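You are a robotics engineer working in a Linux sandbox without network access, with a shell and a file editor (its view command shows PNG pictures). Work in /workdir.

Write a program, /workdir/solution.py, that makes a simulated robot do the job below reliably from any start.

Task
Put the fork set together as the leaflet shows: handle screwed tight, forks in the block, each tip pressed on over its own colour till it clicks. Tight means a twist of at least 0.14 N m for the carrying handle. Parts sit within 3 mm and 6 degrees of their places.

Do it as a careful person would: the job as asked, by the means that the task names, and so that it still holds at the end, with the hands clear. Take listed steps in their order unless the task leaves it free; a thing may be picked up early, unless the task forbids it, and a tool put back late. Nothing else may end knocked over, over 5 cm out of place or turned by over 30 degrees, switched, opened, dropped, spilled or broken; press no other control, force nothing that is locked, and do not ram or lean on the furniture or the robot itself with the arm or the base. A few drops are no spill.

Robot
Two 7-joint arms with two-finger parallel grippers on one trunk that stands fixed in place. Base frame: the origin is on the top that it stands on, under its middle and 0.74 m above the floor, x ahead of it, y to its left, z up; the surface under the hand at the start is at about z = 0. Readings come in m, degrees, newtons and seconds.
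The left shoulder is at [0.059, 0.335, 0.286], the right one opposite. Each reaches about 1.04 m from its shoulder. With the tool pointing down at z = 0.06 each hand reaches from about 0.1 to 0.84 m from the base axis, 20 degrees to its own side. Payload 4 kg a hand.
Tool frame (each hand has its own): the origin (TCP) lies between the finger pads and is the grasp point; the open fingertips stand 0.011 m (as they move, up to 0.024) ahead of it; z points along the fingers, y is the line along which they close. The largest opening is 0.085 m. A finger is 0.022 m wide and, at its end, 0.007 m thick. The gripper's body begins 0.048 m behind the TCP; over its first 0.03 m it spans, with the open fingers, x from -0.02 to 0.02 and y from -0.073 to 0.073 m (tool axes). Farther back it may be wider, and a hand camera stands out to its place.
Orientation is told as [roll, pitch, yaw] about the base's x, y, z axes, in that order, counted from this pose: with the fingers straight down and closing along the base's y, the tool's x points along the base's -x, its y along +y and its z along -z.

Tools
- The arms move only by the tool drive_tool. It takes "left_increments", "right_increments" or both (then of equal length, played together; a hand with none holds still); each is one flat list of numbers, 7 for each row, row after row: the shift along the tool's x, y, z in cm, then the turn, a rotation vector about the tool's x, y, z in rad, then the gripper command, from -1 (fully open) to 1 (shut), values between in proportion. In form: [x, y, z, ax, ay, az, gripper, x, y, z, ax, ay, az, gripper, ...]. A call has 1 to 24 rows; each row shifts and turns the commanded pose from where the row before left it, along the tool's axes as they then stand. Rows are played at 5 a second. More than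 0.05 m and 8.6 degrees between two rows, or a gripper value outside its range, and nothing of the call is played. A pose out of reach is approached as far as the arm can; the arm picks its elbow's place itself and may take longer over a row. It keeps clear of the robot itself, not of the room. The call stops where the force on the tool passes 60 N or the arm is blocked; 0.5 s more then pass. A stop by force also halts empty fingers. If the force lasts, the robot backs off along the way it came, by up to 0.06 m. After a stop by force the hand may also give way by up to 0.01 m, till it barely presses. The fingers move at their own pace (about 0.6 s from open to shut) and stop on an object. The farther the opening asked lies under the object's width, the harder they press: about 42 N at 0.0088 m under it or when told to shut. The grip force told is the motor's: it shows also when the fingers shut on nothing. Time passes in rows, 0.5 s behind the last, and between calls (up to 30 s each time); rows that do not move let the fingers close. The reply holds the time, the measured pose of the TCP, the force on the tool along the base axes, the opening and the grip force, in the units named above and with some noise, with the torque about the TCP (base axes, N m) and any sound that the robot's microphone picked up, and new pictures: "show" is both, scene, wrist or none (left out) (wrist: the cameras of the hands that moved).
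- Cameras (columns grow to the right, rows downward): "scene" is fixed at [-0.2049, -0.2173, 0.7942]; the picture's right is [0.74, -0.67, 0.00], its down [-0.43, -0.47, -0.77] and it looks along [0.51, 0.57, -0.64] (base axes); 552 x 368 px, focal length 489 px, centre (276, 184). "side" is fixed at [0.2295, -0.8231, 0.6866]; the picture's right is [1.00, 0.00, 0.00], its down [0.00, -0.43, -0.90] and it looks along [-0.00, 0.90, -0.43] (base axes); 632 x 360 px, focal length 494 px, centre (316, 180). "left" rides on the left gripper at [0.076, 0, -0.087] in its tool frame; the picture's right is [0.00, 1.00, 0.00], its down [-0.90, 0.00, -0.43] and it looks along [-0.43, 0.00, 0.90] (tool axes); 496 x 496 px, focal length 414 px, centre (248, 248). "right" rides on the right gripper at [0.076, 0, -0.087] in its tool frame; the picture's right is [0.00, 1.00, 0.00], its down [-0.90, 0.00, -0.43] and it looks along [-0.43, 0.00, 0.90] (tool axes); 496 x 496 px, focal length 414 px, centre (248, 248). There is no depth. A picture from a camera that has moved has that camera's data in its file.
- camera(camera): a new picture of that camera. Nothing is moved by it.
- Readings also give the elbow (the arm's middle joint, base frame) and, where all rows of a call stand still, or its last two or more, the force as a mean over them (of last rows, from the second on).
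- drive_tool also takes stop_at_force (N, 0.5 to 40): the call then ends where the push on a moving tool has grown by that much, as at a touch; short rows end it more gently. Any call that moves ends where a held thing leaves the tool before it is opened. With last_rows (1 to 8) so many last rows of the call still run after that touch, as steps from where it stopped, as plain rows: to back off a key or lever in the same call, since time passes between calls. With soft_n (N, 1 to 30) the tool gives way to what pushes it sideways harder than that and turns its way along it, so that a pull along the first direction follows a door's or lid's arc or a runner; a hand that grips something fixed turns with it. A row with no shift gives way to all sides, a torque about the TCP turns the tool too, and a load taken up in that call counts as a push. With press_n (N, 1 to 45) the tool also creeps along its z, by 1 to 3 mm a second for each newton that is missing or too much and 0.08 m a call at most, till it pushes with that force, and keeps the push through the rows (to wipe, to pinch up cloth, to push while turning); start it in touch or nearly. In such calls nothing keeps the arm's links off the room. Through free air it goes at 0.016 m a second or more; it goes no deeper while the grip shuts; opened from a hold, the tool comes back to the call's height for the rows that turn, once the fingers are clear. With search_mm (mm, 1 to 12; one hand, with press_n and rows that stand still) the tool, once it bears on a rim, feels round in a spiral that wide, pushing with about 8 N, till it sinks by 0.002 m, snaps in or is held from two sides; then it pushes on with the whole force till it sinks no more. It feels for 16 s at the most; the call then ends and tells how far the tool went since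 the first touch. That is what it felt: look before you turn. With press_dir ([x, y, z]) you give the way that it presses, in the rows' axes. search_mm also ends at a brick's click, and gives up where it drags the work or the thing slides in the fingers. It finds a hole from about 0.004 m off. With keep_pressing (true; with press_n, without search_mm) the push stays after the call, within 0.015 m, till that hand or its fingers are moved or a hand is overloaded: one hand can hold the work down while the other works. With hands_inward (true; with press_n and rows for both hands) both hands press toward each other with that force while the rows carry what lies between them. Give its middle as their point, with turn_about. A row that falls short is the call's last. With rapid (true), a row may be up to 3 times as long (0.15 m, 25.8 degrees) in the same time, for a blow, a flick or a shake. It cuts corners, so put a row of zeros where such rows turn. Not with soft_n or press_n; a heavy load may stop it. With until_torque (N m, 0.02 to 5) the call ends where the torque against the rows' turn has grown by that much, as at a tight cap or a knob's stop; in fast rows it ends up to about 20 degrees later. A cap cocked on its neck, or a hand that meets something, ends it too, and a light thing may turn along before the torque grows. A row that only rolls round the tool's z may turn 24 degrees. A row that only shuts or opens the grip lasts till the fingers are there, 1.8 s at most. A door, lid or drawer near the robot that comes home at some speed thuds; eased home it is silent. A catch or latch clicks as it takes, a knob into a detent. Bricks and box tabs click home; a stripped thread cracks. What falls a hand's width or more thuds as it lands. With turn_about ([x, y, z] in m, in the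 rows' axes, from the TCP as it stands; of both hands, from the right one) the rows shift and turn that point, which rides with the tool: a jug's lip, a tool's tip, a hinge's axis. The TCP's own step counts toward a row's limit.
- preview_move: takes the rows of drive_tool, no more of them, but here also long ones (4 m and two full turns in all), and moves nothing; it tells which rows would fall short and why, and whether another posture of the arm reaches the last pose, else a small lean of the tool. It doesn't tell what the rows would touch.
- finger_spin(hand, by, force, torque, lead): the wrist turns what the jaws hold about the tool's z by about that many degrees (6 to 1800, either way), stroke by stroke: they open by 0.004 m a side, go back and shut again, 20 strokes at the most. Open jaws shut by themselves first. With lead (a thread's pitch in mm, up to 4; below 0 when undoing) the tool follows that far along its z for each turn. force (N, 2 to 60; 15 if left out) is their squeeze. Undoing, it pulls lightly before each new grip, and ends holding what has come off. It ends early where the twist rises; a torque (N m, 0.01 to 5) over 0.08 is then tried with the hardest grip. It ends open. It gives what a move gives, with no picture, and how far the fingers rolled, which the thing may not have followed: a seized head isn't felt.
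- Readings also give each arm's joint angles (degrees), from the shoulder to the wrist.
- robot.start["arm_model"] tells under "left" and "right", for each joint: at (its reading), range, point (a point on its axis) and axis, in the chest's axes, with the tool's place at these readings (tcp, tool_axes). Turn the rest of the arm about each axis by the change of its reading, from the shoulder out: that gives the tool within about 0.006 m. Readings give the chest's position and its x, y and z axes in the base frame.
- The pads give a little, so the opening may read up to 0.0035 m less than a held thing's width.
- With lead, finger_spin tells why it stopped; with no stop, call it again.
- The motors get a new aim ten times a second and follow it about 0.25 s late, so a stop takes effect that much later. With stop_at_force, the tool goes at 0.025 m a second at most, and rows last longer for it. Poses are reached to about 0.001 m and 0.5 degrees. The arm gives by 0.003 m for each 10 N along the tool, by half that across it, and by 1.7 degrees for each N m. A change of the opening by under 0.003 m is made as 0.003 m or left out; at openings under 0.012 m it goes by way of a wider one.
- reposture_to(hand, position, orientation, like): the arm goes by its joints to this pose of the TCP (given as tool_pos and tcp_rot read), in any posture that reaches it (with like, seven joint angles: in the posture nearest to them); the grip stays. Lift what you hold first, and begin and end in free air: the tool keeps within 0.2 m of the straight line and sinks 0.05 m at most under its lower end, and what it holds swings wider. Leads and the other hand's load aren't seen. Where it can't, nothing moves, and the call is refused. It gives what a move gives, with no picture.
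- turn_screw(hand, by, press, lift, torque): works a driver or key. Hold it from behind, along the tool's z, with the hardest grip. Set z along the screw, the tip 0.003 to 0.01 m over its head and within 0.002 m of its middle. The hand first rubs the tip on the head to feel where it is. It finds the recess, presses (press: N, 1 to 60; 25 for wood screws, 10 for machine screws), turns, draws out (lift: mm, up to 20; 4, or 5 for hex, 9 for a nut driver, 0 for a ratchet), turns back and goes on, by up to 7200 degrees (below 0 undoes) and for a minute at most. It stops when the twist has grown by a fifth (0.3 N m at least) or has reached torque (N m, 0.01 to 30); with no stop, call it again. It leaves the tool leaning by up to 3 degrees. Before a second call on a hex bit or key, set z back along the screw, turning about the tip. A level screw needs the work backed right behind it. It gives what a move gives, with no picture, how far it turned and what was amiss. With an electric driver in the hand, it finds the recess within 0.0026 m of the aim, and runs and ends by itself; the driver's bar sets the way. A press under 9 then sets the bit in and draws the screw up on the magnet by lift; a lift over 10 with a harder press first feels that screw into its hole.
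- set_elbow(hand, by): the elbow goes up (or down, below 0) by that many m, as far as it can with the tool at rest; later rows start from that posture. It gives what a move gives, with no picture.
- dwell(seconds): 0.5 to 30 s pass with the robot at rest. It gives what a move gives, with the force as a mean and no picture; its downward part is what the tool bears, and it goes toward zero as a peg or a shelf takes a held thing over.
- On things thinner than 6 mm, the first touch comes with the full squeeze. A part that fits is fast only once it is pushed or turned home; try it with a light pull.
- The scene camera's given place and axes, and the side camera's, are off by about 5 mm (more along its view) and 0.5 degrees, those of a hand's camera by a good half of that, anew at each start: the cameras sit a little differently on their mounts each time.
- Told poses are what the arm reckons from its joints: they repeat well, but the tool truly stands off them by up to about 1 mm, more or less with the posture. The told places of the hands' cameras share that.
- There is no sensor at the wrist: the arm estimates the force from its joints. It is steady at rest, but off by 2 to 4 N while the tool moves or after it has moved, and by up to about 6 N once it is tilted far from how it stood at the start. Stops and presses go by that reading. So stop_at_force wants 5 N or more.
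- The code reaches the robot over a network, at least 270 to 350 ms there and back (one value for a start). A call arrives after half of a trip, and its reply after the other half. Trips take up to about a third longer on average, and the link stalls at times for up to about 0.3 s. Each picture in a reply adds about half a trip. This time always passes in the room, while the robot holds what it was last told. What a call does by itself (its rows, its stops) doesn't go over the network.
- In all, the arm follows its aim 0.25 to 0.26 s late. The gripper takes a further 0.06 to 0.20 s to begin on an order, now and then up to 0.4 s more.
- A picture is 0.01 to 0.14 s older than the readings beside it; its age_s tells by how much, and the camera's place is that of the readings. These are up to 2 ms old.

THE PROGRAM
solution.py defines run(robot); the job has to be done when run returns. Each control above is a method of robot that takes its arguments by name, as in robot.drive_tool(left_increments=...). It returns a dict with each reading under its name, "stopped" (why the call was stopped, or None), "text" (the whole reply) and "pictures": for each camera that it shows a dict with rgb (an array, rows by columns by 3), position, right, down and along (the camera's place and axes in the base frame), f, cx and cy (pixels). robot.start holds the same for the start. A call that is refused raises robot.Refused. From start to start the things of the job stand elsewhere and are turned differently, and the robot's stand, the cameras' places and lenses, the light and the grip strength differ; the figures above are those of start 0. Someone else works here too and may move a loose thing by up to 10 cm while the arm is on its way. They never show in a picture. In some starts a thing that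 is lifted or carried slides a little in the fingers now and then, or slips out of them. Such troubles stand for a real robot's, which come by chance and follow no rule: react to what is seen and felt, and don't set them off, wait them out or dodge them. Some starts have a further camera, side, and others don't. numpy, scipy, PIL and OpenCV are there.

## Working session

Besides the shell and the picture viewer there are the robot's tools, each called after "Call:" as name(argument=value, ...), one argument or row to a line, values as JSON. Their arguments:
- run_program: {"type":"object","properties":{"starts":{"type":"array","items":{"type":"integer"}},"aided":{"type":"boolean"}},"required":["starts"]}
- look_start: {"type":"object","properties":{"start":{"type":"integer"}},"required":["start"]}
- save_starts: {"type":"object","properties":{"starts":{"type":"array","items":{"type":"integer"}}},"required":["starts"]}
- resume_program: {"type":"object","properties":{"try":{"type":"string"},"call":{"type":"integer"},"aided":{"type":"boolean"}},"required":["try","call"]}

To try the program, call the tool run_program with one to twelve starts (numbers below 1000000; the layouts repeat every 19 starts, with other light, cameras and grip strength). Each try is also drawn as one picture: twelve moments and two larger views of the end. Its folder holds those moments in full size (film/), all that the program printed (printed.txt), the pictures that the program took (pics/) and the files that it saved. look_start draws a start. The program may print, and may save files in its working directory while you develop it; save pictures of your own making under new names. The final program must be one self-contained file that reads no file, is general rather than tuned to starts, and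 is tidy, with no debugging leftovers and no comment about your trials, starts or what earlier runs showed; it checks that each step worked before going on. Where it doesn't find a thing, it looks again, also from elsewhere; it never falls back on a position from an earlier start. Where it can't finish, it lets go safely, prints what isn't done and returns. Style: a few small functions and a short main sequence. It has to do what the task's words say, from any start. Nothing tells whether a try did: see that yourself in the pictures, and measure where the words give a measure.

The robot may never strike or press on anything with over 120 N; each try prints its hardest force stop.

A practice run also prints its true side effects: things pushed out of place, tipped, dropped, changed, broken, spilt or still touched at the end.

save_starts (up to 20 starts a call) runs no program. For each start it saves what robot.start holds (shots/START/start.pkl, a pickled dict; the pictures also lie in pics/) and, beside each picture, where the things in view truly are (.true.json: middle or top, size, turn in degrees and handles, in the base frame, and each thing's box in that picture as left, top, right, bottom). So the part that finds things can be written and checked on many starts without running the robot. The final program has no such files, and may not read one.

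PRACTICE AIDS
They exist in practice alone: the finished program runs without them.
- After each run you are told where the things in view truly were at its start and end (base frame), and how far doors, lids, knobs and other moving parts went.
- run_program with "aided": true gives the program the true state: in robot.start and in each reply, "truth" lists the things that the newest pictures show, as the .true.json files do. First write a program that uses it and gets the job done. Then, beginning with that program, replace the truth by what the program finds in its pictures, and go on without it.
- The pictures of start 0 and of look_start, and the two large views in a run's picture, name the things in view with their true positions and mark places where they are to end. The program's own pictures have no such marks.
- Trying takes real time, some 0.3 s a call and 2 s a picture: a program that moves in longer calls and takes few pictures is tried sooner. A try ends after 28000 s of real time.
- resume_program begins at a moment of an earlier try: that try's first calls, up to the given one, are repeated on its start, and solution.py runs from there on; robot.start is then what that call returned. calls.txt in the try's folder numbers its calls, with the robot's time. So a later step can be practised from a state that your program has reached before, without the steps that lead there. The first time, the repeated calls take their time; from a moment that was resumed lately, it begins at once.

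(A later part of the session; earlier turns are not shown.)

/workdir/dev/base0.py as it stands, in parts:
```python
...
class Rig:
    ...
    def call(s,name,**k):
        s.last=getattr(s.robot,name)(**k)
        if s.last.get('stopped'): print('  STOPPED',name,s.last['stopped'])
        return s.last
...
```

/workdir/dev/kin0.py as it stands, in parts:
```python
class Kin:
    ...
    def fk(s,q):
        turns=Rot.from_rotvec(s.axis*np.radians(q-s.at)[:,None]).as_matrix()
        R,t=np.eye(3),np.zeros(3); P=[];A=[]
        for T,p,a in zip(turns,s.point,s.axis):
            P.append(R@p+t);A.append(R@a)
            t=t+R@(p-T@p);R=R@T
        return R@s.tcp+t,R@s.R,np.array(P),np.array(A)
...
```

View /workdir/view/a.jpg

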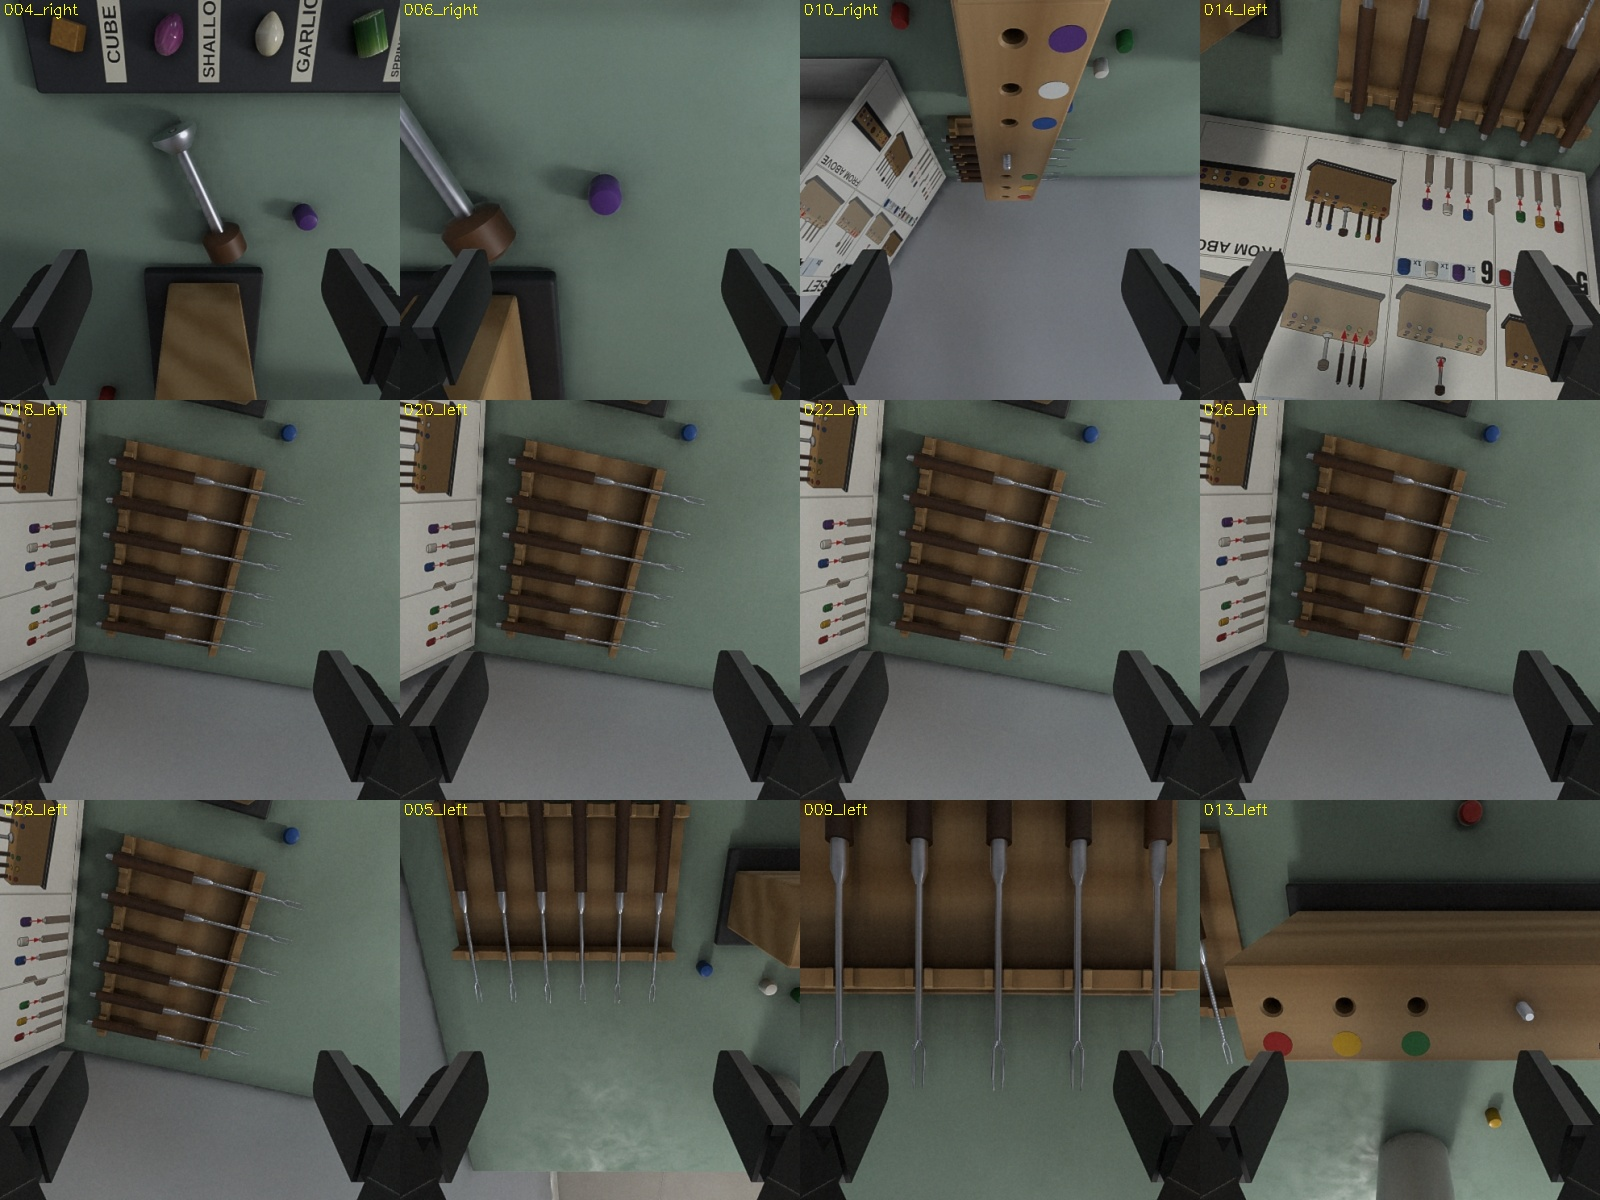

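View /workdir/view/b.jpg

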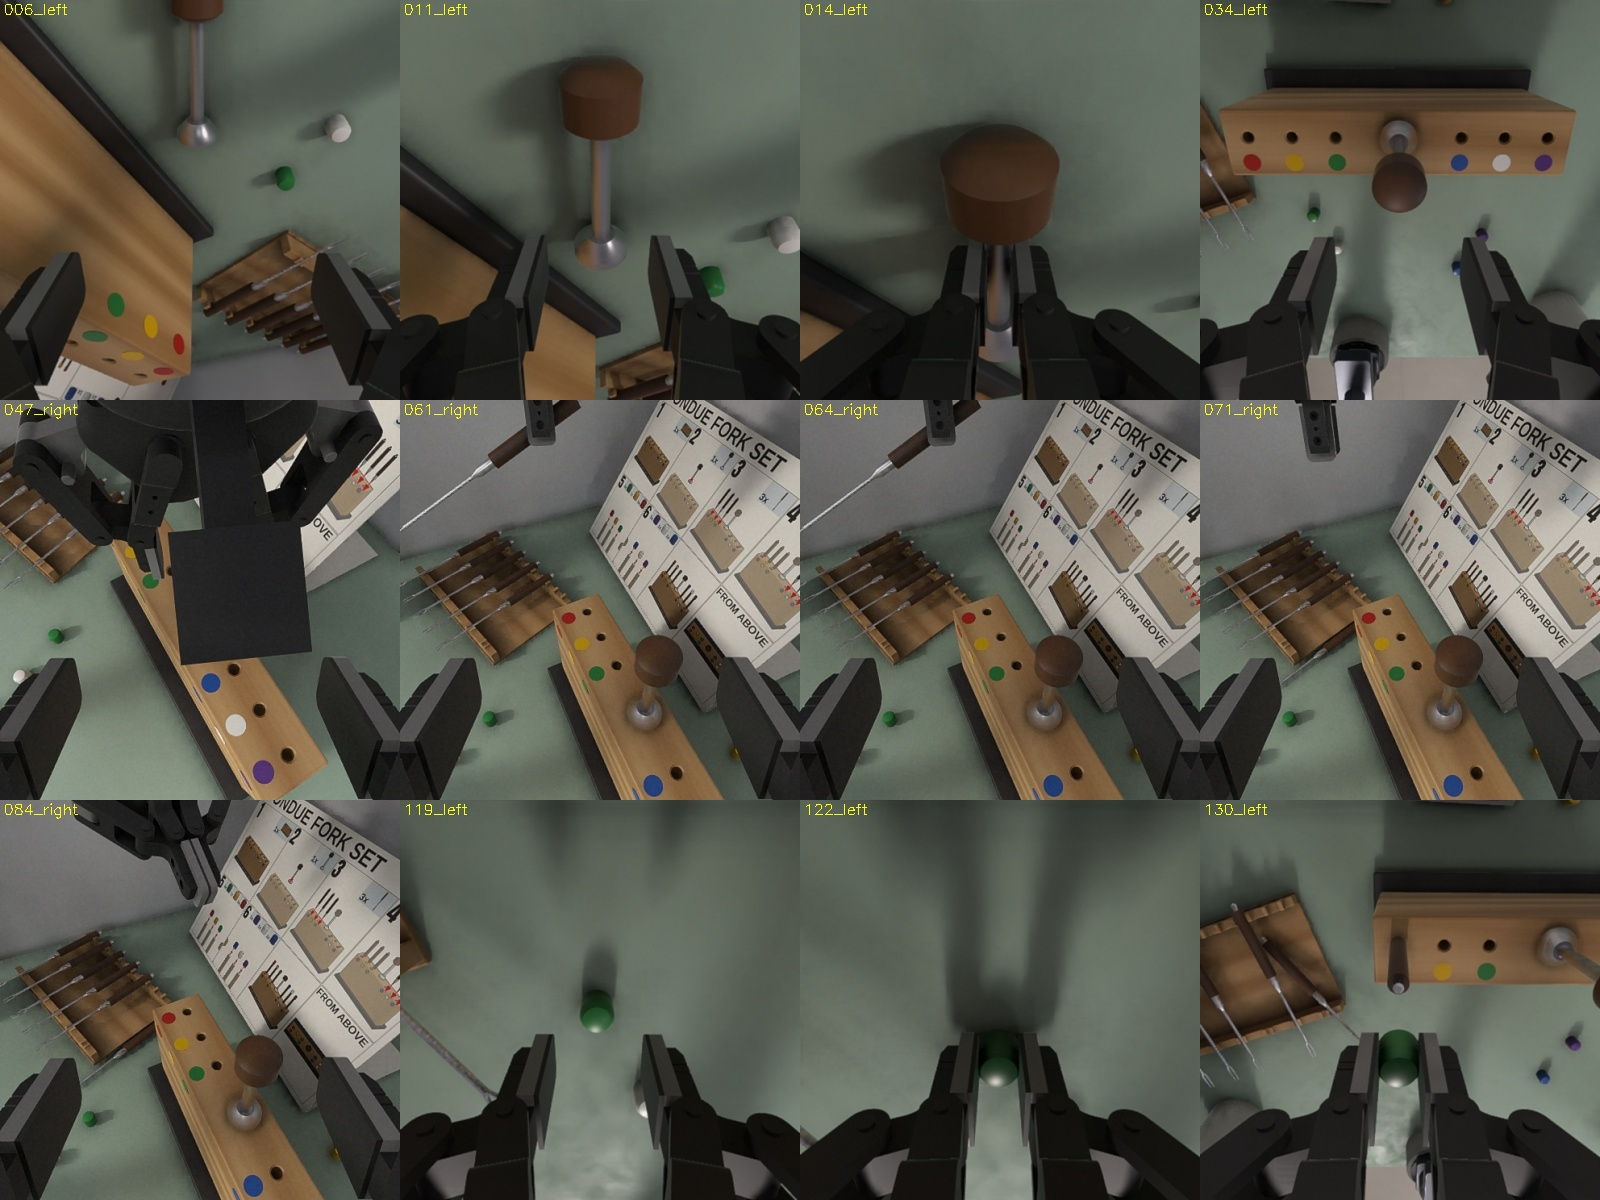

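```bash
cd /workdir; cat dev/base0.py dev/kin0.py > /tmp/t.py; cat >> /tmp/t.py <<'E'
np.set_printoptions(precision=4,suppress=True,linewidth=170)
st=pickle.load(open('shots/0/start.pkl','rb'))
print([k for k in st]); print({k:(v if k!='rgb' else v.shape) for k,v in st['pictures']['left'].items()})
for h in('left','right'):
    k=Kin(st,h); p,R,P,A=k.fk(np.zeros(7)); print(h,k.lo,k.hi); print(np.c_[P,A]); print(p,R)
import json
print(json.load(open('shots/3/pics/000_scene.true.json'))['things'][:3])
L=pickle.load(open('runs/008_start12/log.pkl','rb')); print(L[0][2]['truth'][:2])
for s in range(20):
    st=pickle.load(open(f'shots/{s}/start.pkl','rb')); print(s,st['left_tool_pos'],st['right_tool_pos'],st['left_elbow'],st['chest position'])
E
python /tmp/t.py; tail -30 runs/008_start12/calls.txt | cut -c1-220
```

```text
['stopped', 'text', 't', 'left_tool_pos', 'left_tcp_rot', 'left_wrist_force', 'left_torque', 'left_finger_gap', 'left_gripper_force', 'left_joint angles', 'left_elbow', 'right_tool_pos', 'right_tcp_rot', 'right_wrist_force', 'right_torque', 'right_finger_gap', 'right_gripper_force', 'right_joint angles', 'right_elbow', 'chest position', 'chest axes', 'pictures', 'arm_model']
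{'position': array([0.2856, 0.4652, 0.5068]), 'right': array([0.002 , 1.    , 0.0003]), 'down': array([ 0.903 , -0.002 ,  0.4295]), 'along': array([ 0.4295, -0.0006, -0.903 ]), 'f': 413.8, 'cx': 248.0, 'cy': 248.0, 'age_s': 0.045, 'rgb': (496, 496, 3)}
left [-175. -126. -175.    2. -175. -117. -175.] [175. 126. 175. 145. 175. 117. 175.]
[[ 0.0599  0.3301  0.1574  0.      0.     -1.    ]
 [ 0.0599  0.3355  0.2857 -0.      1.      0.    ]
 [ 0.0599  0.3418  0.4961 -0.0001 -0.      1.    ]
 [ 0.0599  0.3355  0.7065 -0.      1.      0.    ]
 [ 0.0599  0.3291  0.9149 -0.     -0.      1.    ]
 [ 0.0599  0.3289  1.0208  0.0001  1.      0.    ]
 [ 0.0599  0.3288  1.1882 -0.      0.      1.    ]]
[0.06   0.3288 1.3303] [[-1. -0. -0.]
 [ 0. -1.  0.]
 [-0.  0.  1.]]
right [-175. -126. -175.    2. -175. -117. -175.] [175. 126. 175. 145. 175. 117. 175.]
[[ 0.0599 -0.3299  0.1574  0.      0.      1.    ]
 [ 0.0599 -0.3353  0.2857  0.      1.      0.    ]
 [ 0.0598 -0.3416  0.4961 -0.0001  0.     -1.    ]
 [ 0.0599 -0.3353  0.7065  0.0001  1.      0.    ]
 [ 0.0598 -0.3289  0.9149  0.      0.     -1.    ]
 [ 0.0598 -0.3287  1.0209  0.0002  1.      0.    ]
 [ 0.0599 -0.3285  1.1884  0.0001  0.     -1.    ]]
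[ 0.0599 -0.3286  1.3304] [[-1.     -0.0002 -0.0001]
 [ 0.0002 -1.     -0.    ]
 [-0.0001 -0.      1.    ]]
[{'name': 'dipping fork', 'centre': [0.347, 0.35, 0.03], 'size': [0.014, 0.014, 0.221], 'yaw': -81.0, 'tilt': 90, 'foot_top_z': [0.023, 0.037], 'box': [231, 112, 297, 148]}, {'name': 'dipping fork', 'centre': [0.353, 0.309, 0.03], 'size': [0.014, 0.014, 0.221], 'yaw': -81.0, 'tilt': 90, 'foot_top_z': [0.023, 0.037], 'box': [239, 119, 307, 158]}, {'name': 'dipping fork', 'centre': [0.36, 0.269, 0.03], 'size': [0.014, 0.014, 0.221], 'yaw': -81.0, 'tilt': 90, 'foot_top_z': [0.023, 0.037], 'box': [249, 127, 317, 167]}]
[{'name': 'dipping fork', 'centre': [0.26, 0.372, 0.03], 'size': [0.014, 0.014, 0.221], 'yaw': -71.0, 'tilt': 90, 'foot_top_z': [0.023, 0.037]}, {'name': 'dipping fork', 'centre': [0.274, 0.334, 0.03], 'size': [0.014, 0.014, 0.221], 'yaw': -71.0, 'tilt': 90, 'foot_top_z': [0.023, 0.037]}]
0 [0.3608, 0.4643, 0.4213] [0.4518, 0.0836, 0.3098] [0.074, 0.338, 0.7059] [-0.0001, 0.0001, 0.2857]
1 [0.3911, 0.5169, 0.3868] [0.374, 0.0442, 0.3101] [0.1319, 0.3381, 0.6999] [0.0, 0.0001, 0.2859]
2 [0.1714, 0.662, 0.3934] [0.3721, 0.0563, 0.3093] [0.0842, 0.3602, 0.705] [0.0, -0.0, 0.2858]
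3 [0.3217, 0.1953, 0.3994] [0.4561, -0.0589, 0.4094] [0.047, 0.3481, 0.7059] [-0.0, 0.0001, 0.2858]
4 [0.3717, 0.2698, 0.3542] [0.3738, -0.0396, 0.3991] [0.0671, 0.3359, 0.707] [-0.0001, 0.0002, 0.2857]
5 [0.3926, 0.239, 0.3451] [0.3442, -0.1523, 0.4069] [0.103, 0.352, 0.704] [0.0001, -0.0001, 0.2858]
6 [0.3487, 0.2998, 0.4062] [0.3683, -0.0762, 0.4357] [0.0511, 0.2039, 0.6869] [-0.0001, -0.0001, 0.2859]
7 [0.1705, 0.6631, 0.3658] [0.3753, 0.0246, 0.3101] [0.0759, 0.364, 0.7049] [0.0, 0.0001, 0.2858]
8 [0.3592, 0.5525, 0.4148] [0.3699, 0.0695, 0.4112] [0.1231, 0.3459, 0.7021] [0.0001, -0.0001, 0.2858]
9 [0.439, 0.3204, 0.3428] [0.3759, -0.0152, 0.333] [0.2328, 0.0911, 0.5859] [-0.0001, 0.0, 0.2857]
10 [0.4245, 0.1764, 0.3614] [0.3928, -0.2391, 0.3738] [0.1519, 0.332, 0.6958] [0.0, -0.0001, 0.2858]
11 [0.3544, 0.517, 0.3701] [0.376, 0.0123, 0.3357] [0.0941, 0.343, 0.7052] [0.0001, 0.0, 0.286]
12 [0.2879, 0.2419, 0.439] [0.3704, -0.0655, 0.3933] [0.0009, 0.3608, 0.701] [-0.0, -0.0001, 0.2858]
13 [0.3392, 0.1625, 0.3753] [0.339, -0.1628, 0.4194] [0.0751, 0.332, 0.7061] [-0.0, -0.0, 0.2857]
14 [0.3717, 0.3963, 0.4251] [0.3755, 0.0196, 0.3099] [0.065, 0.3359, 0.7072] [0.0001, 0.0, 0.2858]
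15 [0.3695, 0.5063, 0.3475] [0.3763, 0.0085, 0.3931] [0.1051, 0.342, 0.7039] [0.0002, -0.0001, 0.2858]
16 [0.3091, 0.2147, 0.4058] [0.3517, -0.1333, 0.3816] [0.0259, 0.351, 0.7048] [-0.0001, 0.0001, 0.286]
17 [0.3008, 0.2257, 0.4061] [0.3674, -0.0779, 0.3469] [0.018, 0.3621, 0.703] [0.0, -0.0001, 0.2857]
18 [0.3427, 0.5282, 0.3611] [0.3763, 0.006, 0.3932] [0.0891, 0.3459, 0.705] [0.0001, 0.0002, 0.2857]
19 [0.4337, 0.5406, 0.3514] [0.3754, 0.0268, 0.3806] [0.1902, 0.344, 0.686] [-0.0003, 0.0, 0.286]
97 330.9 s drive_tool
98 331.2 s camera
99 333.8 s drive_tool
100 336.5 s drive_tool
101 337.5 s drive_tool
102 337.8 s camera
103 340.5 s drive_tool
104 341.6 s drive_tool
105 341.9 s camera
106 343.2 s drive_tool
107 344.2 s drive_tool
108 344.6 s camera
109 345.7 s drive_tool
110 346.1 s camera
111 348.7 s drive_tool
112 349.0 s camera
113 350.2 s drive_tool
114 350.4 s camera
115 354.2 s drive_tool
116 354.5 s camera
117 356.5 s drive_tool
118 358.4 s drive_tool
119 360.5 s drive_tool
120 362.3 s drive_tool
121 362.7 s camera
122 363.1 s camera
123 364.9 s drive_tool
124 366.3 s drive_tool
125 366.7 s camera
126 368.0 s drive_tool
```

```bash
cd /workdir; df -h . | tail -1; mkdir -p src; cat > src/a_geo.py <<'E'
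"""Puts the fondue fork set together: the handle, then the forks, then the tips.

Poses are 4 x 4 matrices in the base frame; lengths are in metres and angles in degrees.
A part's z axis points up once the part is in its place.
"""
from dataclasses import dataclass, replace
from itertools import product

import cv2
import numpy as np
from numpy.linalg import inv, norm
from scipy import ndimage
from scipy.optimize import least_squares

X, Y, Z = range(3)


class Trouble(Exception):
    """A step did not work out."""


# ---------------------------------------------------------------- geometry

def shift(x=0.0, y=0.0, z=0.0):
    offset = np.stack(np.broadcast_arrays(x, y, z), -1)
    pose = np.tile(np.eye(4), offset.shape[:-1] + (1, 1))
    pose[..., :3, 3] = offset
    return pose


def turn(axis, angle):
    angle, i, j = np.radians(angle), (axis + 1) % 3, (axis + 2) % 3
    pose = np.tile(np.eye(4), np.shape(angle) + (1, 1))
    pose[..., i, i] = pose[..., j, j] = np.cos(angle)
    pose[..., j, i], pose[..., i, j] = np.sin(angle), -np.sin(angle)
    return pose


def nudge(step):
    """The pose that a shift and a rotation vector stand for."""
    pose = np.eye(4)
    pose[:3, 3], pose[:3, :3] = step[:3], cv2.Rodrigues(step[3:])[0]
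    return pose


def step_between(a, b):
    """The shift and rotation vector, in a's axes, that lead from pose a to pose b."""
    change = inv(a) @ b
    return np.r_[change[:3, 3], cv2.Rodrigues(change[:3, :3])[0].ravel()]


def line(a, b, pace=0.04):
    """Poses on the straight way from a to b, a row apart."""
    step = step_between(a, b)
    count = int(max(norm(step[:3]) / pace, norm(step[3:]) / 0.145)) + 1
    return [a @ nudge(step * (k + 1) / count) for k in range(count)]


def carry(pose, points):
    return np.asarray(points) @ pose[..., :3, :3].swapaxes(-1, -2) + pose[..., None, :3, 3]


def combinations(*values):
    return np.array(list(product(*values)), float).T


def lattice(low, high, spacing):
    """Points on the surface of a box."""
    points = combinations(*(np.linspace(a, b, int(abs(b - a) / spacing) + 2) for a, b in zip(low, high))).T
    return points[((points == low) | (points == high)).any(1)]


def distance(points, pose, low, high, radius):
    """From points to a solid: a box, widened all round its z axis by a radius."""
    local = carry(inv(pose), points)
    out = np.maximum(np.maximum(low - local, local - high), 0)
    sideways = np.maximum(np.sqrt(out[..., X] ** 2 + out[..., Y] ** 2) - radius, 0)
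    return np.sqrt(sideways ** 2 + out[..., Z] ** 2)


def rod(pose, radius, bottom, top):
    return pose, (0, 0, bottom), (0, 0, top), radius


DOWN = turn(Y, 180)
E
cat > src/c_arm.py <<'E'


# ---------------------------------------------------------------- the arms

LOWEST = np.array([-165, -115, -165, 18, -165, 15, -163])   # joint angles kept to
HIGHEST = np.array([165, 115, 165, 139, 165, 111, 163])
MOUNT = shift(0.076, 0, -0.087) @ turn(Y, -25.5) @ turn(Z, 90)   # a hand's camera in its tool frame
MAST = [rod(shift(), 0.05, 0, 0.12), (shift(), (-0.12, -0.02, 0), (0.07, 0.02, 0.05), 0),
        rod(shift(z=0.1) @ turn(Y, -22), 0.05, 0, 0.55), (shift(), (-0.3, -0.3, 0.6), (-0.06, 0.1, 0.9), 0)]
WIDE = 0.085


def hand_spheres(gap):
    """Centres (tool frame) and radii of spheres that cover a hand with a margin."""
    y, z = gap / 2, -0.0135 * (gap / WIDE) ** 2
    finger = [((-0.011, y, z - 0.013), (0.011, y + 0.0135, z + 0.024), 0.012, 0.002),
              ((-0.02, y, z - 0.035), (0.02, y + 0.03, z - 0.016), 0.014, 0.003),
              ((-0.02, 0, -0.08), (0.02, 0.064 + y / 5, -0.042), 0.018, 0.005)]
    body = [((-0.056, -0.025, -0.12), (0.04, 0.025, -0.082), 0.02, 0.006),
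            ((0.05, -0.014, -0.115), (0.098, 0.014, -0.082), 0.017, 0.006),
            ((0.0, -0.04, -0.166), (0.075, 0.04, -0.14), 0.03, 0.012)]
    spheres = [np.insert(lattice(*box[:3]), 3, box[3], axis=1) for box in finger + body]
    spheres = np.vstack(spheres + [s * (1, -1, 1, 1) for s in spheres[:len(finger)]])
    return spheres


class Arm:
    """One arm: its readings, its kinematics and its plain moves."""

    def __init__(self, cell, name):
        self.cell, self.name, self.mount, self.parked = cell, name, MOUNT, False
        model = cell.state["arm_model"][name]
        joints = np.array([*model["point"][1::2], model["tcp"]])
        links = np.diff(joints, axis=0)
        self.shoulder, self.lengths = joints[0] + cell.state["chest position"], norm(links, axis=1)
        self.signs = np.ones(7)
        self.signs[::2] = np.sign(np.sum(model["axis"][::2] * np.vstack([(0, 0, 1), links]), axis=1))
        self.opening = WIDE

    def reading(self, name):
        return np.array(self.cell.state[f"{self.name}_{name}"])

    @property
    def pose(self):
        roll, pitch, yaw = self.reading("tcp_rot")
        return shift(*self.reading("tool_pos")) @ turn(Z, yaw) @ turn(Y, pitch) @ turn(X, roll) @ DOWN

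    @property
    def angles(self):
        return self.trace(self.reading("joint angles") * self.signs, [self.pose])[0]

    def frames(self, angles):
        """The frames of the seven joints; the last one is the tool's."""
        frame, frames = shift(*self.shoulder), []
        for k in range(7):
            frame = frame @ turn(Y if k % 2 else Z, angles[..., k] + 180 * (k == 6))
            frames.append(frame)
            if k % 2:
                frame = frame @ shift(z=self.lengths[k // 2])
        return np.array(frames)

    def solve(self, pose):
        """The joint angles for tool poses, with the elbow on top."""
        upper, fore, hand = self.lengths
        x, y, z = np.moveaxis(pose[..., :3, 3] - hand * pose[..., :3, Z] - self.shoulder, -1, 0)
        span = np.sqrt(x * x + y * y + z * z)
        elbow = np.arccos(np.clip((span ** 2 - upper ** 2 - fore ** 2) / (2 * upper * fore), -1, 1))
        lean = np.arccos(z / span) - np.arctan2(fore * np.sin(elbow), upper + fore * np.cos(elbow))
        swing = np.arctan2(y, x)
        wrist = turn(Y, -np.degrees(lean + elbow)) @ turn(Z, -np.degrees(swing)) @ pose
        return np.degrees(np.stack([swing, lean, 0 * x, elbow, np.arctan2(wrist[..., Y, Z], wrist[..., X, Z]),
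                                    np.arccos(np.clip(wrist[..., Z, Z], -1, 1)),
                                    np.arctan2(-wrist[..., Z, Y], wrist[..., Z, X])], -1))

    def trace(self, angles, poses):
        """The joint angles that the arm takes as it follows poses with the least joint motion."""
        way = []
        for pose in poses:
            for _ in range(2):
                frames = self.frames(angles)
                local = inv(frames[-1]) @ frames
                axes = local[range(7), :3, [Z, Y, Z, Y, Z, Y, Z]]
                slopes = np.hstack([np.cross(local[:, :3, 3], axes), axes])
                pull = np.linalg.solve(slopes.T @ slopes + 1e-5 * np.eye(6), step_between(frames[-1], pose))
                angles = angles + np.degrees(slopes @ pull)
            way.append(angles)
        return np.array(way)

    def play(self, steps, **options):
        """Plays steps as rows; tells whether they ran to their end."""
        grip = 1 - 2 * self.opening / WIDE
        for first in range(0, len(steps), 24):
            rows = [float(v) for step in steps[first:first + 24] for v in (*step[:3] * 100, *step[3:], grip)]
            if self.cell.call("drive_tool", **{f"{self.name}_increments": rows}, **options)["stopped"]:
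                return False
        return True

    def follow(self, poses, pace=0.045, **options):
        way = [self.pose]
        for pose in [*poses, poses[-1]]:
            way += line(way[-1], pose, pace)
        return self.play([step_between(a, b) for a, b in zip(way, way[1:])], **options)

    def go(self, pose):
        """Goes straight to a nearby pose and settles on it."""
        for _ in range(3):
            if norm(step_between(self.pose, pose) * (1, 1, 1, 0.15, 0.15, 0.15)) < 0.0005:
                return
            if not self.follow([pose], 0.02):
                raise Trouble(self.cell.state["stopped"])

    def feel(self, pose, force=7):
        """Goes slowly toward a pose till it meets something; gives the distance left."""
        self.follow([pose], 0.01, stop_at_force=force)
        return norm(step_between(self.pose, pose)[:3])

    def jaws(self, opening):
        if opening != self.opening:
            self.opening = opening
            self.play([np.zeros(6)])
        return self.reading("finger_gap")


# ---------------------------------------------------------------- ways through the room

class Planner:
    """Finds free ways for an arm among the solids known now."""

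    def __init__(self, arm, solids, gap, load=np.zeros((0, 4))):
        self.arm, self.solids, self.start = arm, solids, arm.angles
        self.hand, self.load = hand_spheres(gap), load
        self.lowest, self.highest = np.minimum(LOWEST, self.start - 2), np.maximum(HIGHEST, self.start + 2)

    def room(self, angles, loaded=True):
        """For each set of joint angles, the free distance round each of the arm's spheres."""
        frames, (upper, fore, hand) = self.arm.frames(angles), self.arm.lengths
        groups = [(frames[1], [(0, 0, upper * k, 0.085 if k == 1 else 0.065) for k in (0.45, 0.65, 0.85, 1)]),
                  (frames[3], [(0, 0, fore * k, 0.07 if k == 1 else 0.06) for k in (0.2, 0.4, 0.6, 0.8, 1)]),
                  (frames[5], [(0, 0, hand * k, 0.055) for k in (0.12, 0.24, 0.36, 0.48)]),
                  (frames[6], np.vstack([self.hand, self.load]) if loaded else self.hand)]
        centres = [carry(frame, np.array(spheres)[:, :3]) for frame, spheres in groups]
        points, count = np.hstack(centres), centres[-1].shape[1]
        free = np.min([distance(points, *solid) for solid in self.solids], axis=0)
        free[:, -count:] = np.minimum(free[:, -count:], distance(centres[-1], *rod(frames[1], 0.075, 0, upper)))
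        return free - np.vstack([spheres for _, spheres in groups])[:, 3]

    def margin(self, poses, loaded=True):
        """The free distance at each tool pose; below zero where it can't be taken."""
        angles, margin = self.arm.solve(poses), np.full(len(poses), -1.0)
        reached = ((angles > LOWEST) & (angles < HIGHEST)).all(1)
        if reached.any():
            margin[reached] = self.room(angles[reached], loaded).min(1)
        return margin

    def passes(self, angles, poses, margin=0.0, loaded=True):
        """The joint angles after following poses, or None if that way isn't free."""
        if angles is None:
            return None
        way = np.vstack([angles, self.arm.trace(angles, poses)])
        if (way < self.lowest).any() or (way > self.highest).any():
            return None
        room = self.room(np.vstack([way, (way[1:] + way[:-1]) / 2]), loaded)
        return way[-1] if (room >= np.minimum(margin, room[0]) - 0.001).all() else None

    def raised(self, pose, height):
        """A roomy pose above the given one, at some height or more."""
        x, y = np.array([(0, 0), (0, -1), (-1, 0), (0, 1), (1, 0), (-2, -2), (-2, 2), (2, -2), (2, 2)]).T * 0.04
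        poses = shift(x, y, max(height - pose[Z, 3], 0)) @ pose
        return next(iter(poses[self.margin(poses) > 0.012]), None)

    def route(self, goal):
        """Poses that lead up, across and down to a goal, and the joint angles there."""
        here = self.arm.pose
        for height in (0, 0.22, 0.32, 0.40, 0.48):
            up, over = self.raised(here, height) if height else here, self.raised(goal, height)
            rise = line(here, here if up is None else up)
            angles = self.passes(self.start, rise)
            if over is None or angles is None:
                continue
            way = self.arm.frames(np.linspace(angles, self.arm.solve(over), 13))[-1]
            rows = sum(max(norm(s[:3]) / 0.035, norm(s[3:]) / 0.12) for s in map(step_between, way, way[1:]))
            cross = self.arm.frames(np.linspace(angles, self.arm.solve(over), int(rows) + 2))[-1][1:]
            fall = line(over, goal, 0.03)
            angles = self.passes(self.passes(angles, cross, 0.011), fall)
            if angles is not None:
                return [*rise, *cross, *fall], angles
        return None, None

    def costs(self, plans):
        """How cramped and strained each plan is; endless if it can't be done.

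        A plan is a row of poses: the arm travels to the first and goes straight on to the others.
        """
        margin = self.margin(plans[:, 0])
        for poses in plans.swapaxes(0, 1)[:0:-1]:
            margin[margin > 0] = np.minimum(margin[margin > 0], self.margin(poses[margin > 0], False))
        angles = self.arm.solve(plans)
        spare = np.minimum(angles - LOWEST, HIGHEST - angles).min(1)
        return np.where(margin > 0, np.exp(-spare / 12).sum(1) + np.exp(-np.abs(margin) / 0.005), np.inf)

    def choose(self, plans, costs):
        """The number of the cheapest plan that can be done, and the way to its first pose."""
        costs = costs + self.costs(plans) + norm(self.arm.solve(plans[:, 0]) - self.start, axis=1) / 300
        for number in np.argsort(costs)[:min(np.isfinite(costs).sum(), 25)]:
            way, angles = self.route(plans[number, 0])
            for a, b in zip(plans[number], plans[number, 1:]):
                angles = self.passes(angles, line(a, b, 0.02), loaded=False)
            if angles is not None:
                return number, way
        raise Trouble(f"the {self.arm.name} arm has no free way")
E
```

```text
/dev/vda        252G  1.5G   80G   2% /
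```

```bash
cd /workdir; cat > src/b_see.py <<'E'


# ---------------------------------------------------------------- pictures

class View:
    """A picture from a hand's camera."""

    def __init__(self, picture, arm):
        self.arm, self.tool, self.focal = arm, arm.pose, picture["f"]
        self.centre = np.array([picture["cx"], picture["cy"]]) - 0.5
        self.rgb = picture["rgb"]
        logs = np.log(cv2.GaussianBlur(picture["rgb"].astype(np.float32), (0, 0), 1.0) + 4)
        self.tint = logs[..., ::2] - logs[..., 1:2]

    @property
    def pose(self):
        return self.tool @ self.arm.mount

    def project(self, points):
        local = carry(inv(self.pose), points)
        return local[..., :2] / np.maximum(local[..., 2:], 1e-3) * self.focal + self.centre

    def cast(self, pixels, height):
        """Where the rays through pixels meet a level plane."""
        rays = np.insert((pixels - self.centre) / self.focal, 2, 1, axis=-1) @ self.pose[:3, :3].T
        return self.pose[:3, 3] + rays * (height - self.pose[Z, 3]) / np.minimum(rays[..., 2:], -0.05)

    def table(self):
        m = (np.abs(self.tint - (-0.12, -0.12)) < (0.075, 0.11)).all(2)
        return cv2.morphologyEx(m.astype(np.uint8), cv2.MORPH_OPEN, np.ones((15, 15))) > 0
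E
cat > src/d_cell.py <<'E'


class Cell:
    """The link to the robot, and what is known of the room."""

    def __init__(self, robot):
        self.robot, self.state, self.heard = robot, robot.start, []
        self.arms = [Arm(self, "left"), Arm(self, "right")]
        reach = [arm.frames(arm.angles)[:, :2, 3] for arm in self.arms]
        self.edges = np.max(reach, axis=(0, 1)) + 0.1   # how far ahead and to the left there is room
        self.fixtures = [(shift(), (-2, -2, 0), (2, 2, 0.27), 0)]   # nothing is known below this yet
        self.parts = []

    def call(self, control, **arguments):
        self.state = getattr(self.robot, control)(**arguments)
        self.heard.append(str(self.state.get("heard")))
        return self.state

    def other(self, arm):
        return self.arms[arm is self.arms[0]]

    def planner(self, arm, gap=None):
        other = self.other(arm)
        frames = other.frames(other.angles)
        solids = [(shift(), (-2, -2, -1), (2, 2, 0), 0), (shift(x=self.edges[X]), (0, -2, 0), (1, 2, 2), 0),
                  (shift(y=self.edges[Y]), (-2, 0, 0), (2, 1, 2), 0), *MAST, *self.fixtures,
                  (frames[6], (-0.056, -0.075, -0.17), (0.1, 0.075, 0.025), 0)]
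        solids += [rod(frame, 0.07, -0.06, length) for frame, length in zip(frames[1::2], other.lengths)]
        solids += [rod(shift(*a.shoulder), *size) for a in self.arms for size in ((0.047, -1, 0), (0.07, -0.06, 0.06))]
        return Planner(arm, solids, arm.reading("finger_gap") if gap is None else gap)

    def travel(self, arm, plans, costs=0.0):
        number, way = self.planner(arm).choose(plans, costs)
        arm.parked = False
        if not arm.follow(way):
            raise Trouble(self.state["stopped"])
        return number

    def park(self, arm):
        """Takes an arm up and out to its own side, as far as there is room."""
        if not arm.parked:
            swing, yaw = combinations(np.arange(45, -46, -15), (0, -45, 45, -90, 90))
            outward = shift(*arm.shoulder) @ turn(Z, swing * np.sign(arm.shoulder[Y]))
            poses = outward @ shift(0.31, 0, 0.11) @ turn(Z, 180 + yaw) @ DOWN
            self.travel(arm, poses[:, None], -swing / 30)
            arm.parked = True

    def unwind(self, arm):
        """Brings an elbow that has drifted aside back on top."""
        if abs(arm.angles[2]) > 25:
            angles = arm.solve(arm.pose)
            roll_pitch_yaw = arm.reading("tcp_rot")
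            self.call("reposture_to", hand=arm.name, position=arm.reading("tool_pos").tolist(),
                      orientation=roll_pitch_yaw.tolist(), like=(angles * arm.signs).tolist())

    def snap(self, arm):
        view = View(self.robot.camera(camera=arm.name)["pictures"][arm.name], arm)
        seen = view.cast(np.argwhere(view.table())[::20, ::-1], 0)[:, :2]
        if len(seen):
            self.edges = np.maximum(self.edges, np.percentile(seen, 99, axis=0))
        return view

    def look(self, arm, point, span):
        """Takes a picture of a point from that far above it."""
        self.park(self.other(arm))
        side, tilt, spin = combinations(range(0, 360, 60), (0, 15, 30), range(0, 360, 30))
        cameras = shift(*point) @ turn(Z, side) @ turn(Y, 180 + tilt) @ turn(Z, spin) @ shift(z=-span) @ turn(X, -5)
        self.travel(arm, (cameras @ inv(arm.mount))[:, None], tilt / 30)
        arm.play([np.zeros(6)])
        return self.snap(arm)
E
cat > src/e_job.py <<'E'


def run(robot):
    cell = Cell(robot)
    left, right = cell.arms
    cell.park(right)
    for x, y in ((0.22, 0.05), (0.43, 0.05), (0.43, 0.32), (0.22, 0.32), (0.22, 0.59), (0.43, 0.59), (0.43, -0.22), (0.22, -0.22)):
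        print(x, y, cell.edges)
        if y < cell.edges[Y]:
            arm = left if y > 0 else right
            try:
                cell.look(arm, (x, y, 0), 0.46)
                cell.unwind(arm)
            except Trouble as trouble:
                print(trouble)
E
cat > dev/hook.py <<'E'


# ================================================================ DEV HOOK
import pickle as _pk, time as _tm, traceback as _tb, sys as _sys
np.set_printoptions(precision=4, suppress=True, linewidth=190)
_LOG = []
class _Proxy:
    def __init__(s, robot):
        s._r = robot; s.start = robot.start; s.Refused = robot.Refused; s.n = 0
        if 'arm_model' not in s.start: s.start['arm_model'] = _pk.load(open('/workdir/shots/0/start.pkl', 'rb'))['arm_model']
        s._keep('start', {}, robot.start)
    def _keep(s, name, k, r):
        r = dict(r); r['pictures'] = {c: {a: b for a, b in p.items() if a != 'rgb'} for c, p in (r.get('pictures') or {}).items()}
        stack = '/'.join(f.name for f in _tb.extract_stack() if f.name[0] not in '<_' and f.filename == __file__ and f.name not in ('run', 'call', 'play', 'f'))
        _LOG.append((s.n, name, k, r, stack))
    def __getattr__(s, name):
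        def f(**k):
            s.n += 1
            r = getattr(s._r, name)(**k); s._keep(name, k, r)
            if r.get('stopped') and 'as much as was asked' not in r['stopped'] or r.get('heard'):
                print(f'  [{s.n} t={r.get("t")}] {_LOG[-1][4]} STOP', r.get('stopped'), 'HEARD', r.get('heard'))
            return r
        return f
_run = run
def run(robot):
    t0 = _tm.process_time()
    try:
        globals().get('_scenario', _run)(_Proxy(robot))
    except Exception:
        print(_tb.format_exc())
    print('cpu', round(_tm.process_time() - t0), 'calls', len(_LOG), 'pics', sum(l[1] == 'camera' for l in _LOG))
    _pk.dump(_LOG, open('log.pkl', 'wb'))
    if not hasattr(robot, 'fake'): print('\n' * 2500)
E
cat > dev/build.sh <<'E'
#!/bin/bash
# dev/build.sh [scenario.py]  -> solution.py with dev hook;  dev/build.sh final -> clean
cd /workdir; cat src/?_*.py > dev/sol.py
if [ "$1" = final ]; then cp dev/sol.py solution.py; else cat dev/sol.py dev/hook.py $1 > solution.py; fi
E
chmod +x dev/build.sh
cat > dev/fake.py <<'E'
# kinematic stand-in for the robot (pinv tracking on the exact chain)
import pickle, numpy as np, sys
sys.path.insert(0,'/workdir/dev')
exec(open('/workdir/dev/base0.py').read()); exec(open('/workdir/dev/kin0.py').read())
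class Fake:
    fake=True
    class Refused(Exception): pass
    def __init__(s,n):
        s.start=pickle.load(open(f'/workdir/shots/{n}/start.pkl','rb')); s.K={h:Kin(s.start,h) for h in('left','right')}
        s.q={h:np.array(s.start[h+'_joint angles'],float) for h in s.K}; s.gap={h:.085 for h in s.K}; s.t=0; s.worst=99; s.width={h:0 for h in s.K}; s.rep=0
    def reply(s):
        r=dict(stopped=None,t=round(s.t,1),text='')
        for h,k in s.K.items():
            p,R,_,_=k.fk(s.q[h]); r[h+'_tool_pos']=list(p); r[h+'_tcp_rot']=list(Rot.from_matrix(R@DOWN).as_euler('xyz',degrees=True)); r[h+'_joint angles']=list(s.q[h]); r[h+'_finger_gap']=max(s.gap[h],s.width[h]); r[h+'_gripper_force']=0; r[h+'_wrist_force']=[0,0,0]
        return r
    def drive_tool(s,**k):
        for h in s.K:
            if h+'_increments' not in k: continue
            rows=np.reshape(k[h+'_increments'],(-1,7)); assert len(rows)<=24
            p1,R1=s.K[h].fk(s.q[h])[:2]
            for row in rows:
                assert np.linalg.norm(row[:3])<=5 and np.degrees(np.linalg.norm(row[3:6]))<=8.6 and -1<=row[6]<=1,row
                p1=p1+R1@row[:3]/100; R1=R1@Rot.from_rotvec(row[3:6]).as_matrix(); s.gap[h]=(1-row[6])*.0425
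                for g in (.5,1,1):
                    p,R,P,A=s.K[h].fk(s.q[h]); e=np.r_[p1-p,Rot.from_matrix(R1@R.T).as_rotvec()]*g
                    J=np.r_[np.cross(A,p-P).T,A.T]; s.q[h]=s.q[h]+np.degrees(J.T@np.linalg.solve(J@J.T+1e-6*np.eye(6),e))
                s.worst=min(s.worst,s.K[h].margin(s.q[h])); s.t+=max(.2,np.linalg.norm(row[:3])/2.5 if 'stop_at_force' in k else 0)
        s.t+=.9; return s.reply()
    def reposture_to(s,hand,position,orientation,like):
        s.t+=1+np.abs(s.q[hand]-like).max()/20; s.q[hand]=np.array(like); s.rep+=1; return s.reply()
    def camera(s,camera):
        s.t+=.4; p=dict(s.start['pictures'][camera]); p['rgb']=np.zeros((496,496,3),np.uint8)+np.uint8([80,90,80]); return dict(pictures={camera:p})
E
dev/build.sh; cat > /tmp/t.py <<'E'
import sys; sys.path[:0]=['/workdir','/workdir/dev']
import solution as S, fake, numpy as np
for n in range(19):
    r=fake.Fake(n); c=S.Cell(r)
    for a in c.arms: 
        q=a.reading('joint angles')*a.signs; assert np.abs(q-a.angles).max()<4,(q,a.angles); assert np.abs(a.frames(a.solve(a.pose))[-1]-a.pose).max()<1e-6
    S.run(r); print(n,r.t,r.worst,r.rep,r.q)
E
cd /tmp; python t.py | grep -v '^0\.[24]'
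```

```text
cpu 4 calls 31 pics 8
0 56.4604730548308 20.0 3 {'left': array([-22.5026,  -0.8657,  23.2659,  91.0284,   0.345 ,  89.768 , -89.2356]), 'right': array([  3.6141,  -2.1431,  -2.9512, 103.9845, -12.1922,  94.7775, 144.219 ])}
the left arm has no free way
the left arm has no free way
cpu 10 calls 54 pics 14
1 44.200000000000024 10.560439898865724 0 {'left': array([-21.0237,  -0.828 ,  24.6641,  90.99  ,   0.3493,  89.7633, -89.3124]), 'right': array([ 29.704 ,  -3.0487,  21.8002, 104.6905, -11.3748,  94.4198, 142.6562])}
cpu 3 calls 86 pics 22
2 63.1092400255148 10.053037115806617 3 {'left': array([-15.0992,  -1.5752,  30.3681,  91.5964,   0.79  ,  89.7638, -89.5483]), 'right': array([  3.5909,  -2.1408,  -2.9837, 103.9901, -12.1954,  94.7521, 144.2008])}
cpu 2 calls 115 pics 30
3 49.68239422503216 18.10000000000005 1 {'left': array([-10.0002,  -0.9723,  34.9712,  91.0427,   0.5523,  89.7493, -90.0389]), 'right': array([  7.945 ,  -2.2556,   1.1829, 104.1103, -12.0941,  94.7098, 143.9961])}
cpu 3 calls 142 pics 38
4 45.80000000000004 5.799999999999983 0 {'left': array([-31.0298,  -0.4991,  14.81  ,  90.7216,   0.1311,  89.7627, -44.1573]), 'right': array([ 27.2868,  -2.924 ,  19.5706, 104.5892, -11.4792,  94.4954, 142.8679])}
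cpu 2 calls 172 pics 46
5 54.78128336334905 15.10000000000008 2 {'left': array([-20.302 ,  -1.0671,  25.4539,  91.2031,   0.4524,  89.7526, -89.2536]), 'right': array([ -1.3136,  -2.051 ,  -7.7045, 103.8726, -12.3018,  94.8198, 144.4129])}
cpu 4 calls 202 pics 54
6 57.89031135949984 11.249469489789874 2 {'left': array([-20.6612,  -1.9441,  24.3572,  91.9935,   0.8058,  89.7725, -89.9765]), 'right': array([ 28.9075,  -3.0167,  21.0384, 104.6925, -11.424 ,  94.4116, 142.6791])}
cpu 4 calls 233 pics 62
7 60.55905088200078 6.33023238669341 3 {'left': array([-15.7036,  -1.7621,  29.6504,  91.7699,   0.8667,  89.7635, -89.6648]), 'right': array([  3.6071,  -2.1454,  -2.9606, 104.0058, -12.1845,  94.755 , 144.2118])}
the left arm has no free way
the left arm has no free way
cpu 10 calls 257 pics 68
8 45.4208628700606 9.745908088207003 1 {'left': array([-14.0115,  -1.1618,  31.5368,  91.2297,   0.6091,  89.7562, -89.4595]), 'right': array([  3.6443,  -2.1663,  -2.9696, 104.0184, -12.2126,  94.7535, 144.1788])}
the left arm has no free way
the left arm has no free way
cpu 10 calls 273 pics 72
9 38.63418885872361 9.218455747346923 1 {'left': array([28.9613, -4.6852, 54.7846, 92.8371,  3.8307, 89.8732, -4.2561]), 'right': array([ 26.7028,  -2.9305,  18.9822, 104.6041, -11.5022,  94.4823, 142.8409])}
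cpu 2 calls 304 pics 80
10 59.19682498865985 22.247235268126758 3 {'left': array([-20.1008,  -0.7986,  25.5275,  90.9747,   0.3408,  89.749 , -89.3495]), 'right': array([  3.1592,  -2.1694,  -3.4004, 104.019 , -12.2154,  94.7528, 144.2046])}
cpu 3 calls 335 pics 88
11 57.19188721723282 6.939773204443327 3 {'left': array([-22.5067,  -0.886 ,  23.2696,  91.0591,   0.3538,  89.761 , -89.2253]), 'right': array([  3.6332,  -2.1567,  -2.9615, 104.0503, -12.2021,  94.715 , 144.1873])}
cpu 3 calls 362 pics 96
12 45.40000000000004 16.400000000000034 0 {'left': array([-20.3518,  -0.6516,  25.0459,  90.8341,   0.2696,  89.7515, -44.5848]), 'right': array([ 28.4924,  -3.0128,  20.6499, 104.6594, -11.4383,  94.4403, 142.703 ])}
cpu 3 calls 391 pics 104
13 48.25314797795509 22.19936752396518 1 {'left': array([-32.1469,  -0.3273,  13.551 ,  90.5392,   0.0704,  89.771 , -89.3012]), 'right': array([  0.9247,  -2.0932,  -5.5354, 103.9145, -12.2453,  94.8006, 144.3272])}
cpu 3 calls 421 pics 112
14 55.10190874236216 6.640597167863433 2 {'left': array([-22.4627,  -0.8045,  23.2729,  90.99  ,   0.3129,  89.7543, -89.2705]), 'right': array([ 30.5458,  -3.0932,  22.5791, 104.7132, -11.3471,  94.4139, 142.5783])}
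the left arm has no free way
the left arm has no free way
cpu 10 calls 444 pics 118
15 43.00869662779073 7.262735347704847 1 {'left': array([-20.0648,  -0.9304,  25.6309,  91.0796,   0.3993,  89.7619, -44.305 ]), 'right': array([  3.6769,  -2.1671,  -2.9388, 104.0087, -12.2066,  94.7595, 144.1669])}
cpu 3 calls 473 pics 126
16 49.7739585475369 11.108816978546216 1 {'left': array([-32.077 ,  -0.2848,  13.4777,  90.5042,   0.0625,  89.7726, -89.4414]), 'right': array([ -4.6816,  -1.9475, -10.8875, 103.8036, -12.3403,  94.8158, 144.6223])}
cpu 4 calls 502 pics 134
17 48.40484786603868 19.50000000000003 1 {'left': array([-19.8201,  -0.6181,  25.4726,  90.7954,   0.261 ,  89.7653, -89.6796]), 'right': array([  7.8166,  -2.2844,   1.0439, 104.1131, -12.1092,  94.7274, 143.9553])}
cpu 3 calls 534 pics 142
18 59.3913444053246 22.196821320333413 4 {'left': array([-36.7931,  -0.5388,   9.253 ,  90.7646,   0.0934,  89.7619, -43.951 ]), 'right': array([  3.6093,  -2.173 ,  -2.9422, 103.9839, -12.1876,  94.8032, 144.2265])}
```

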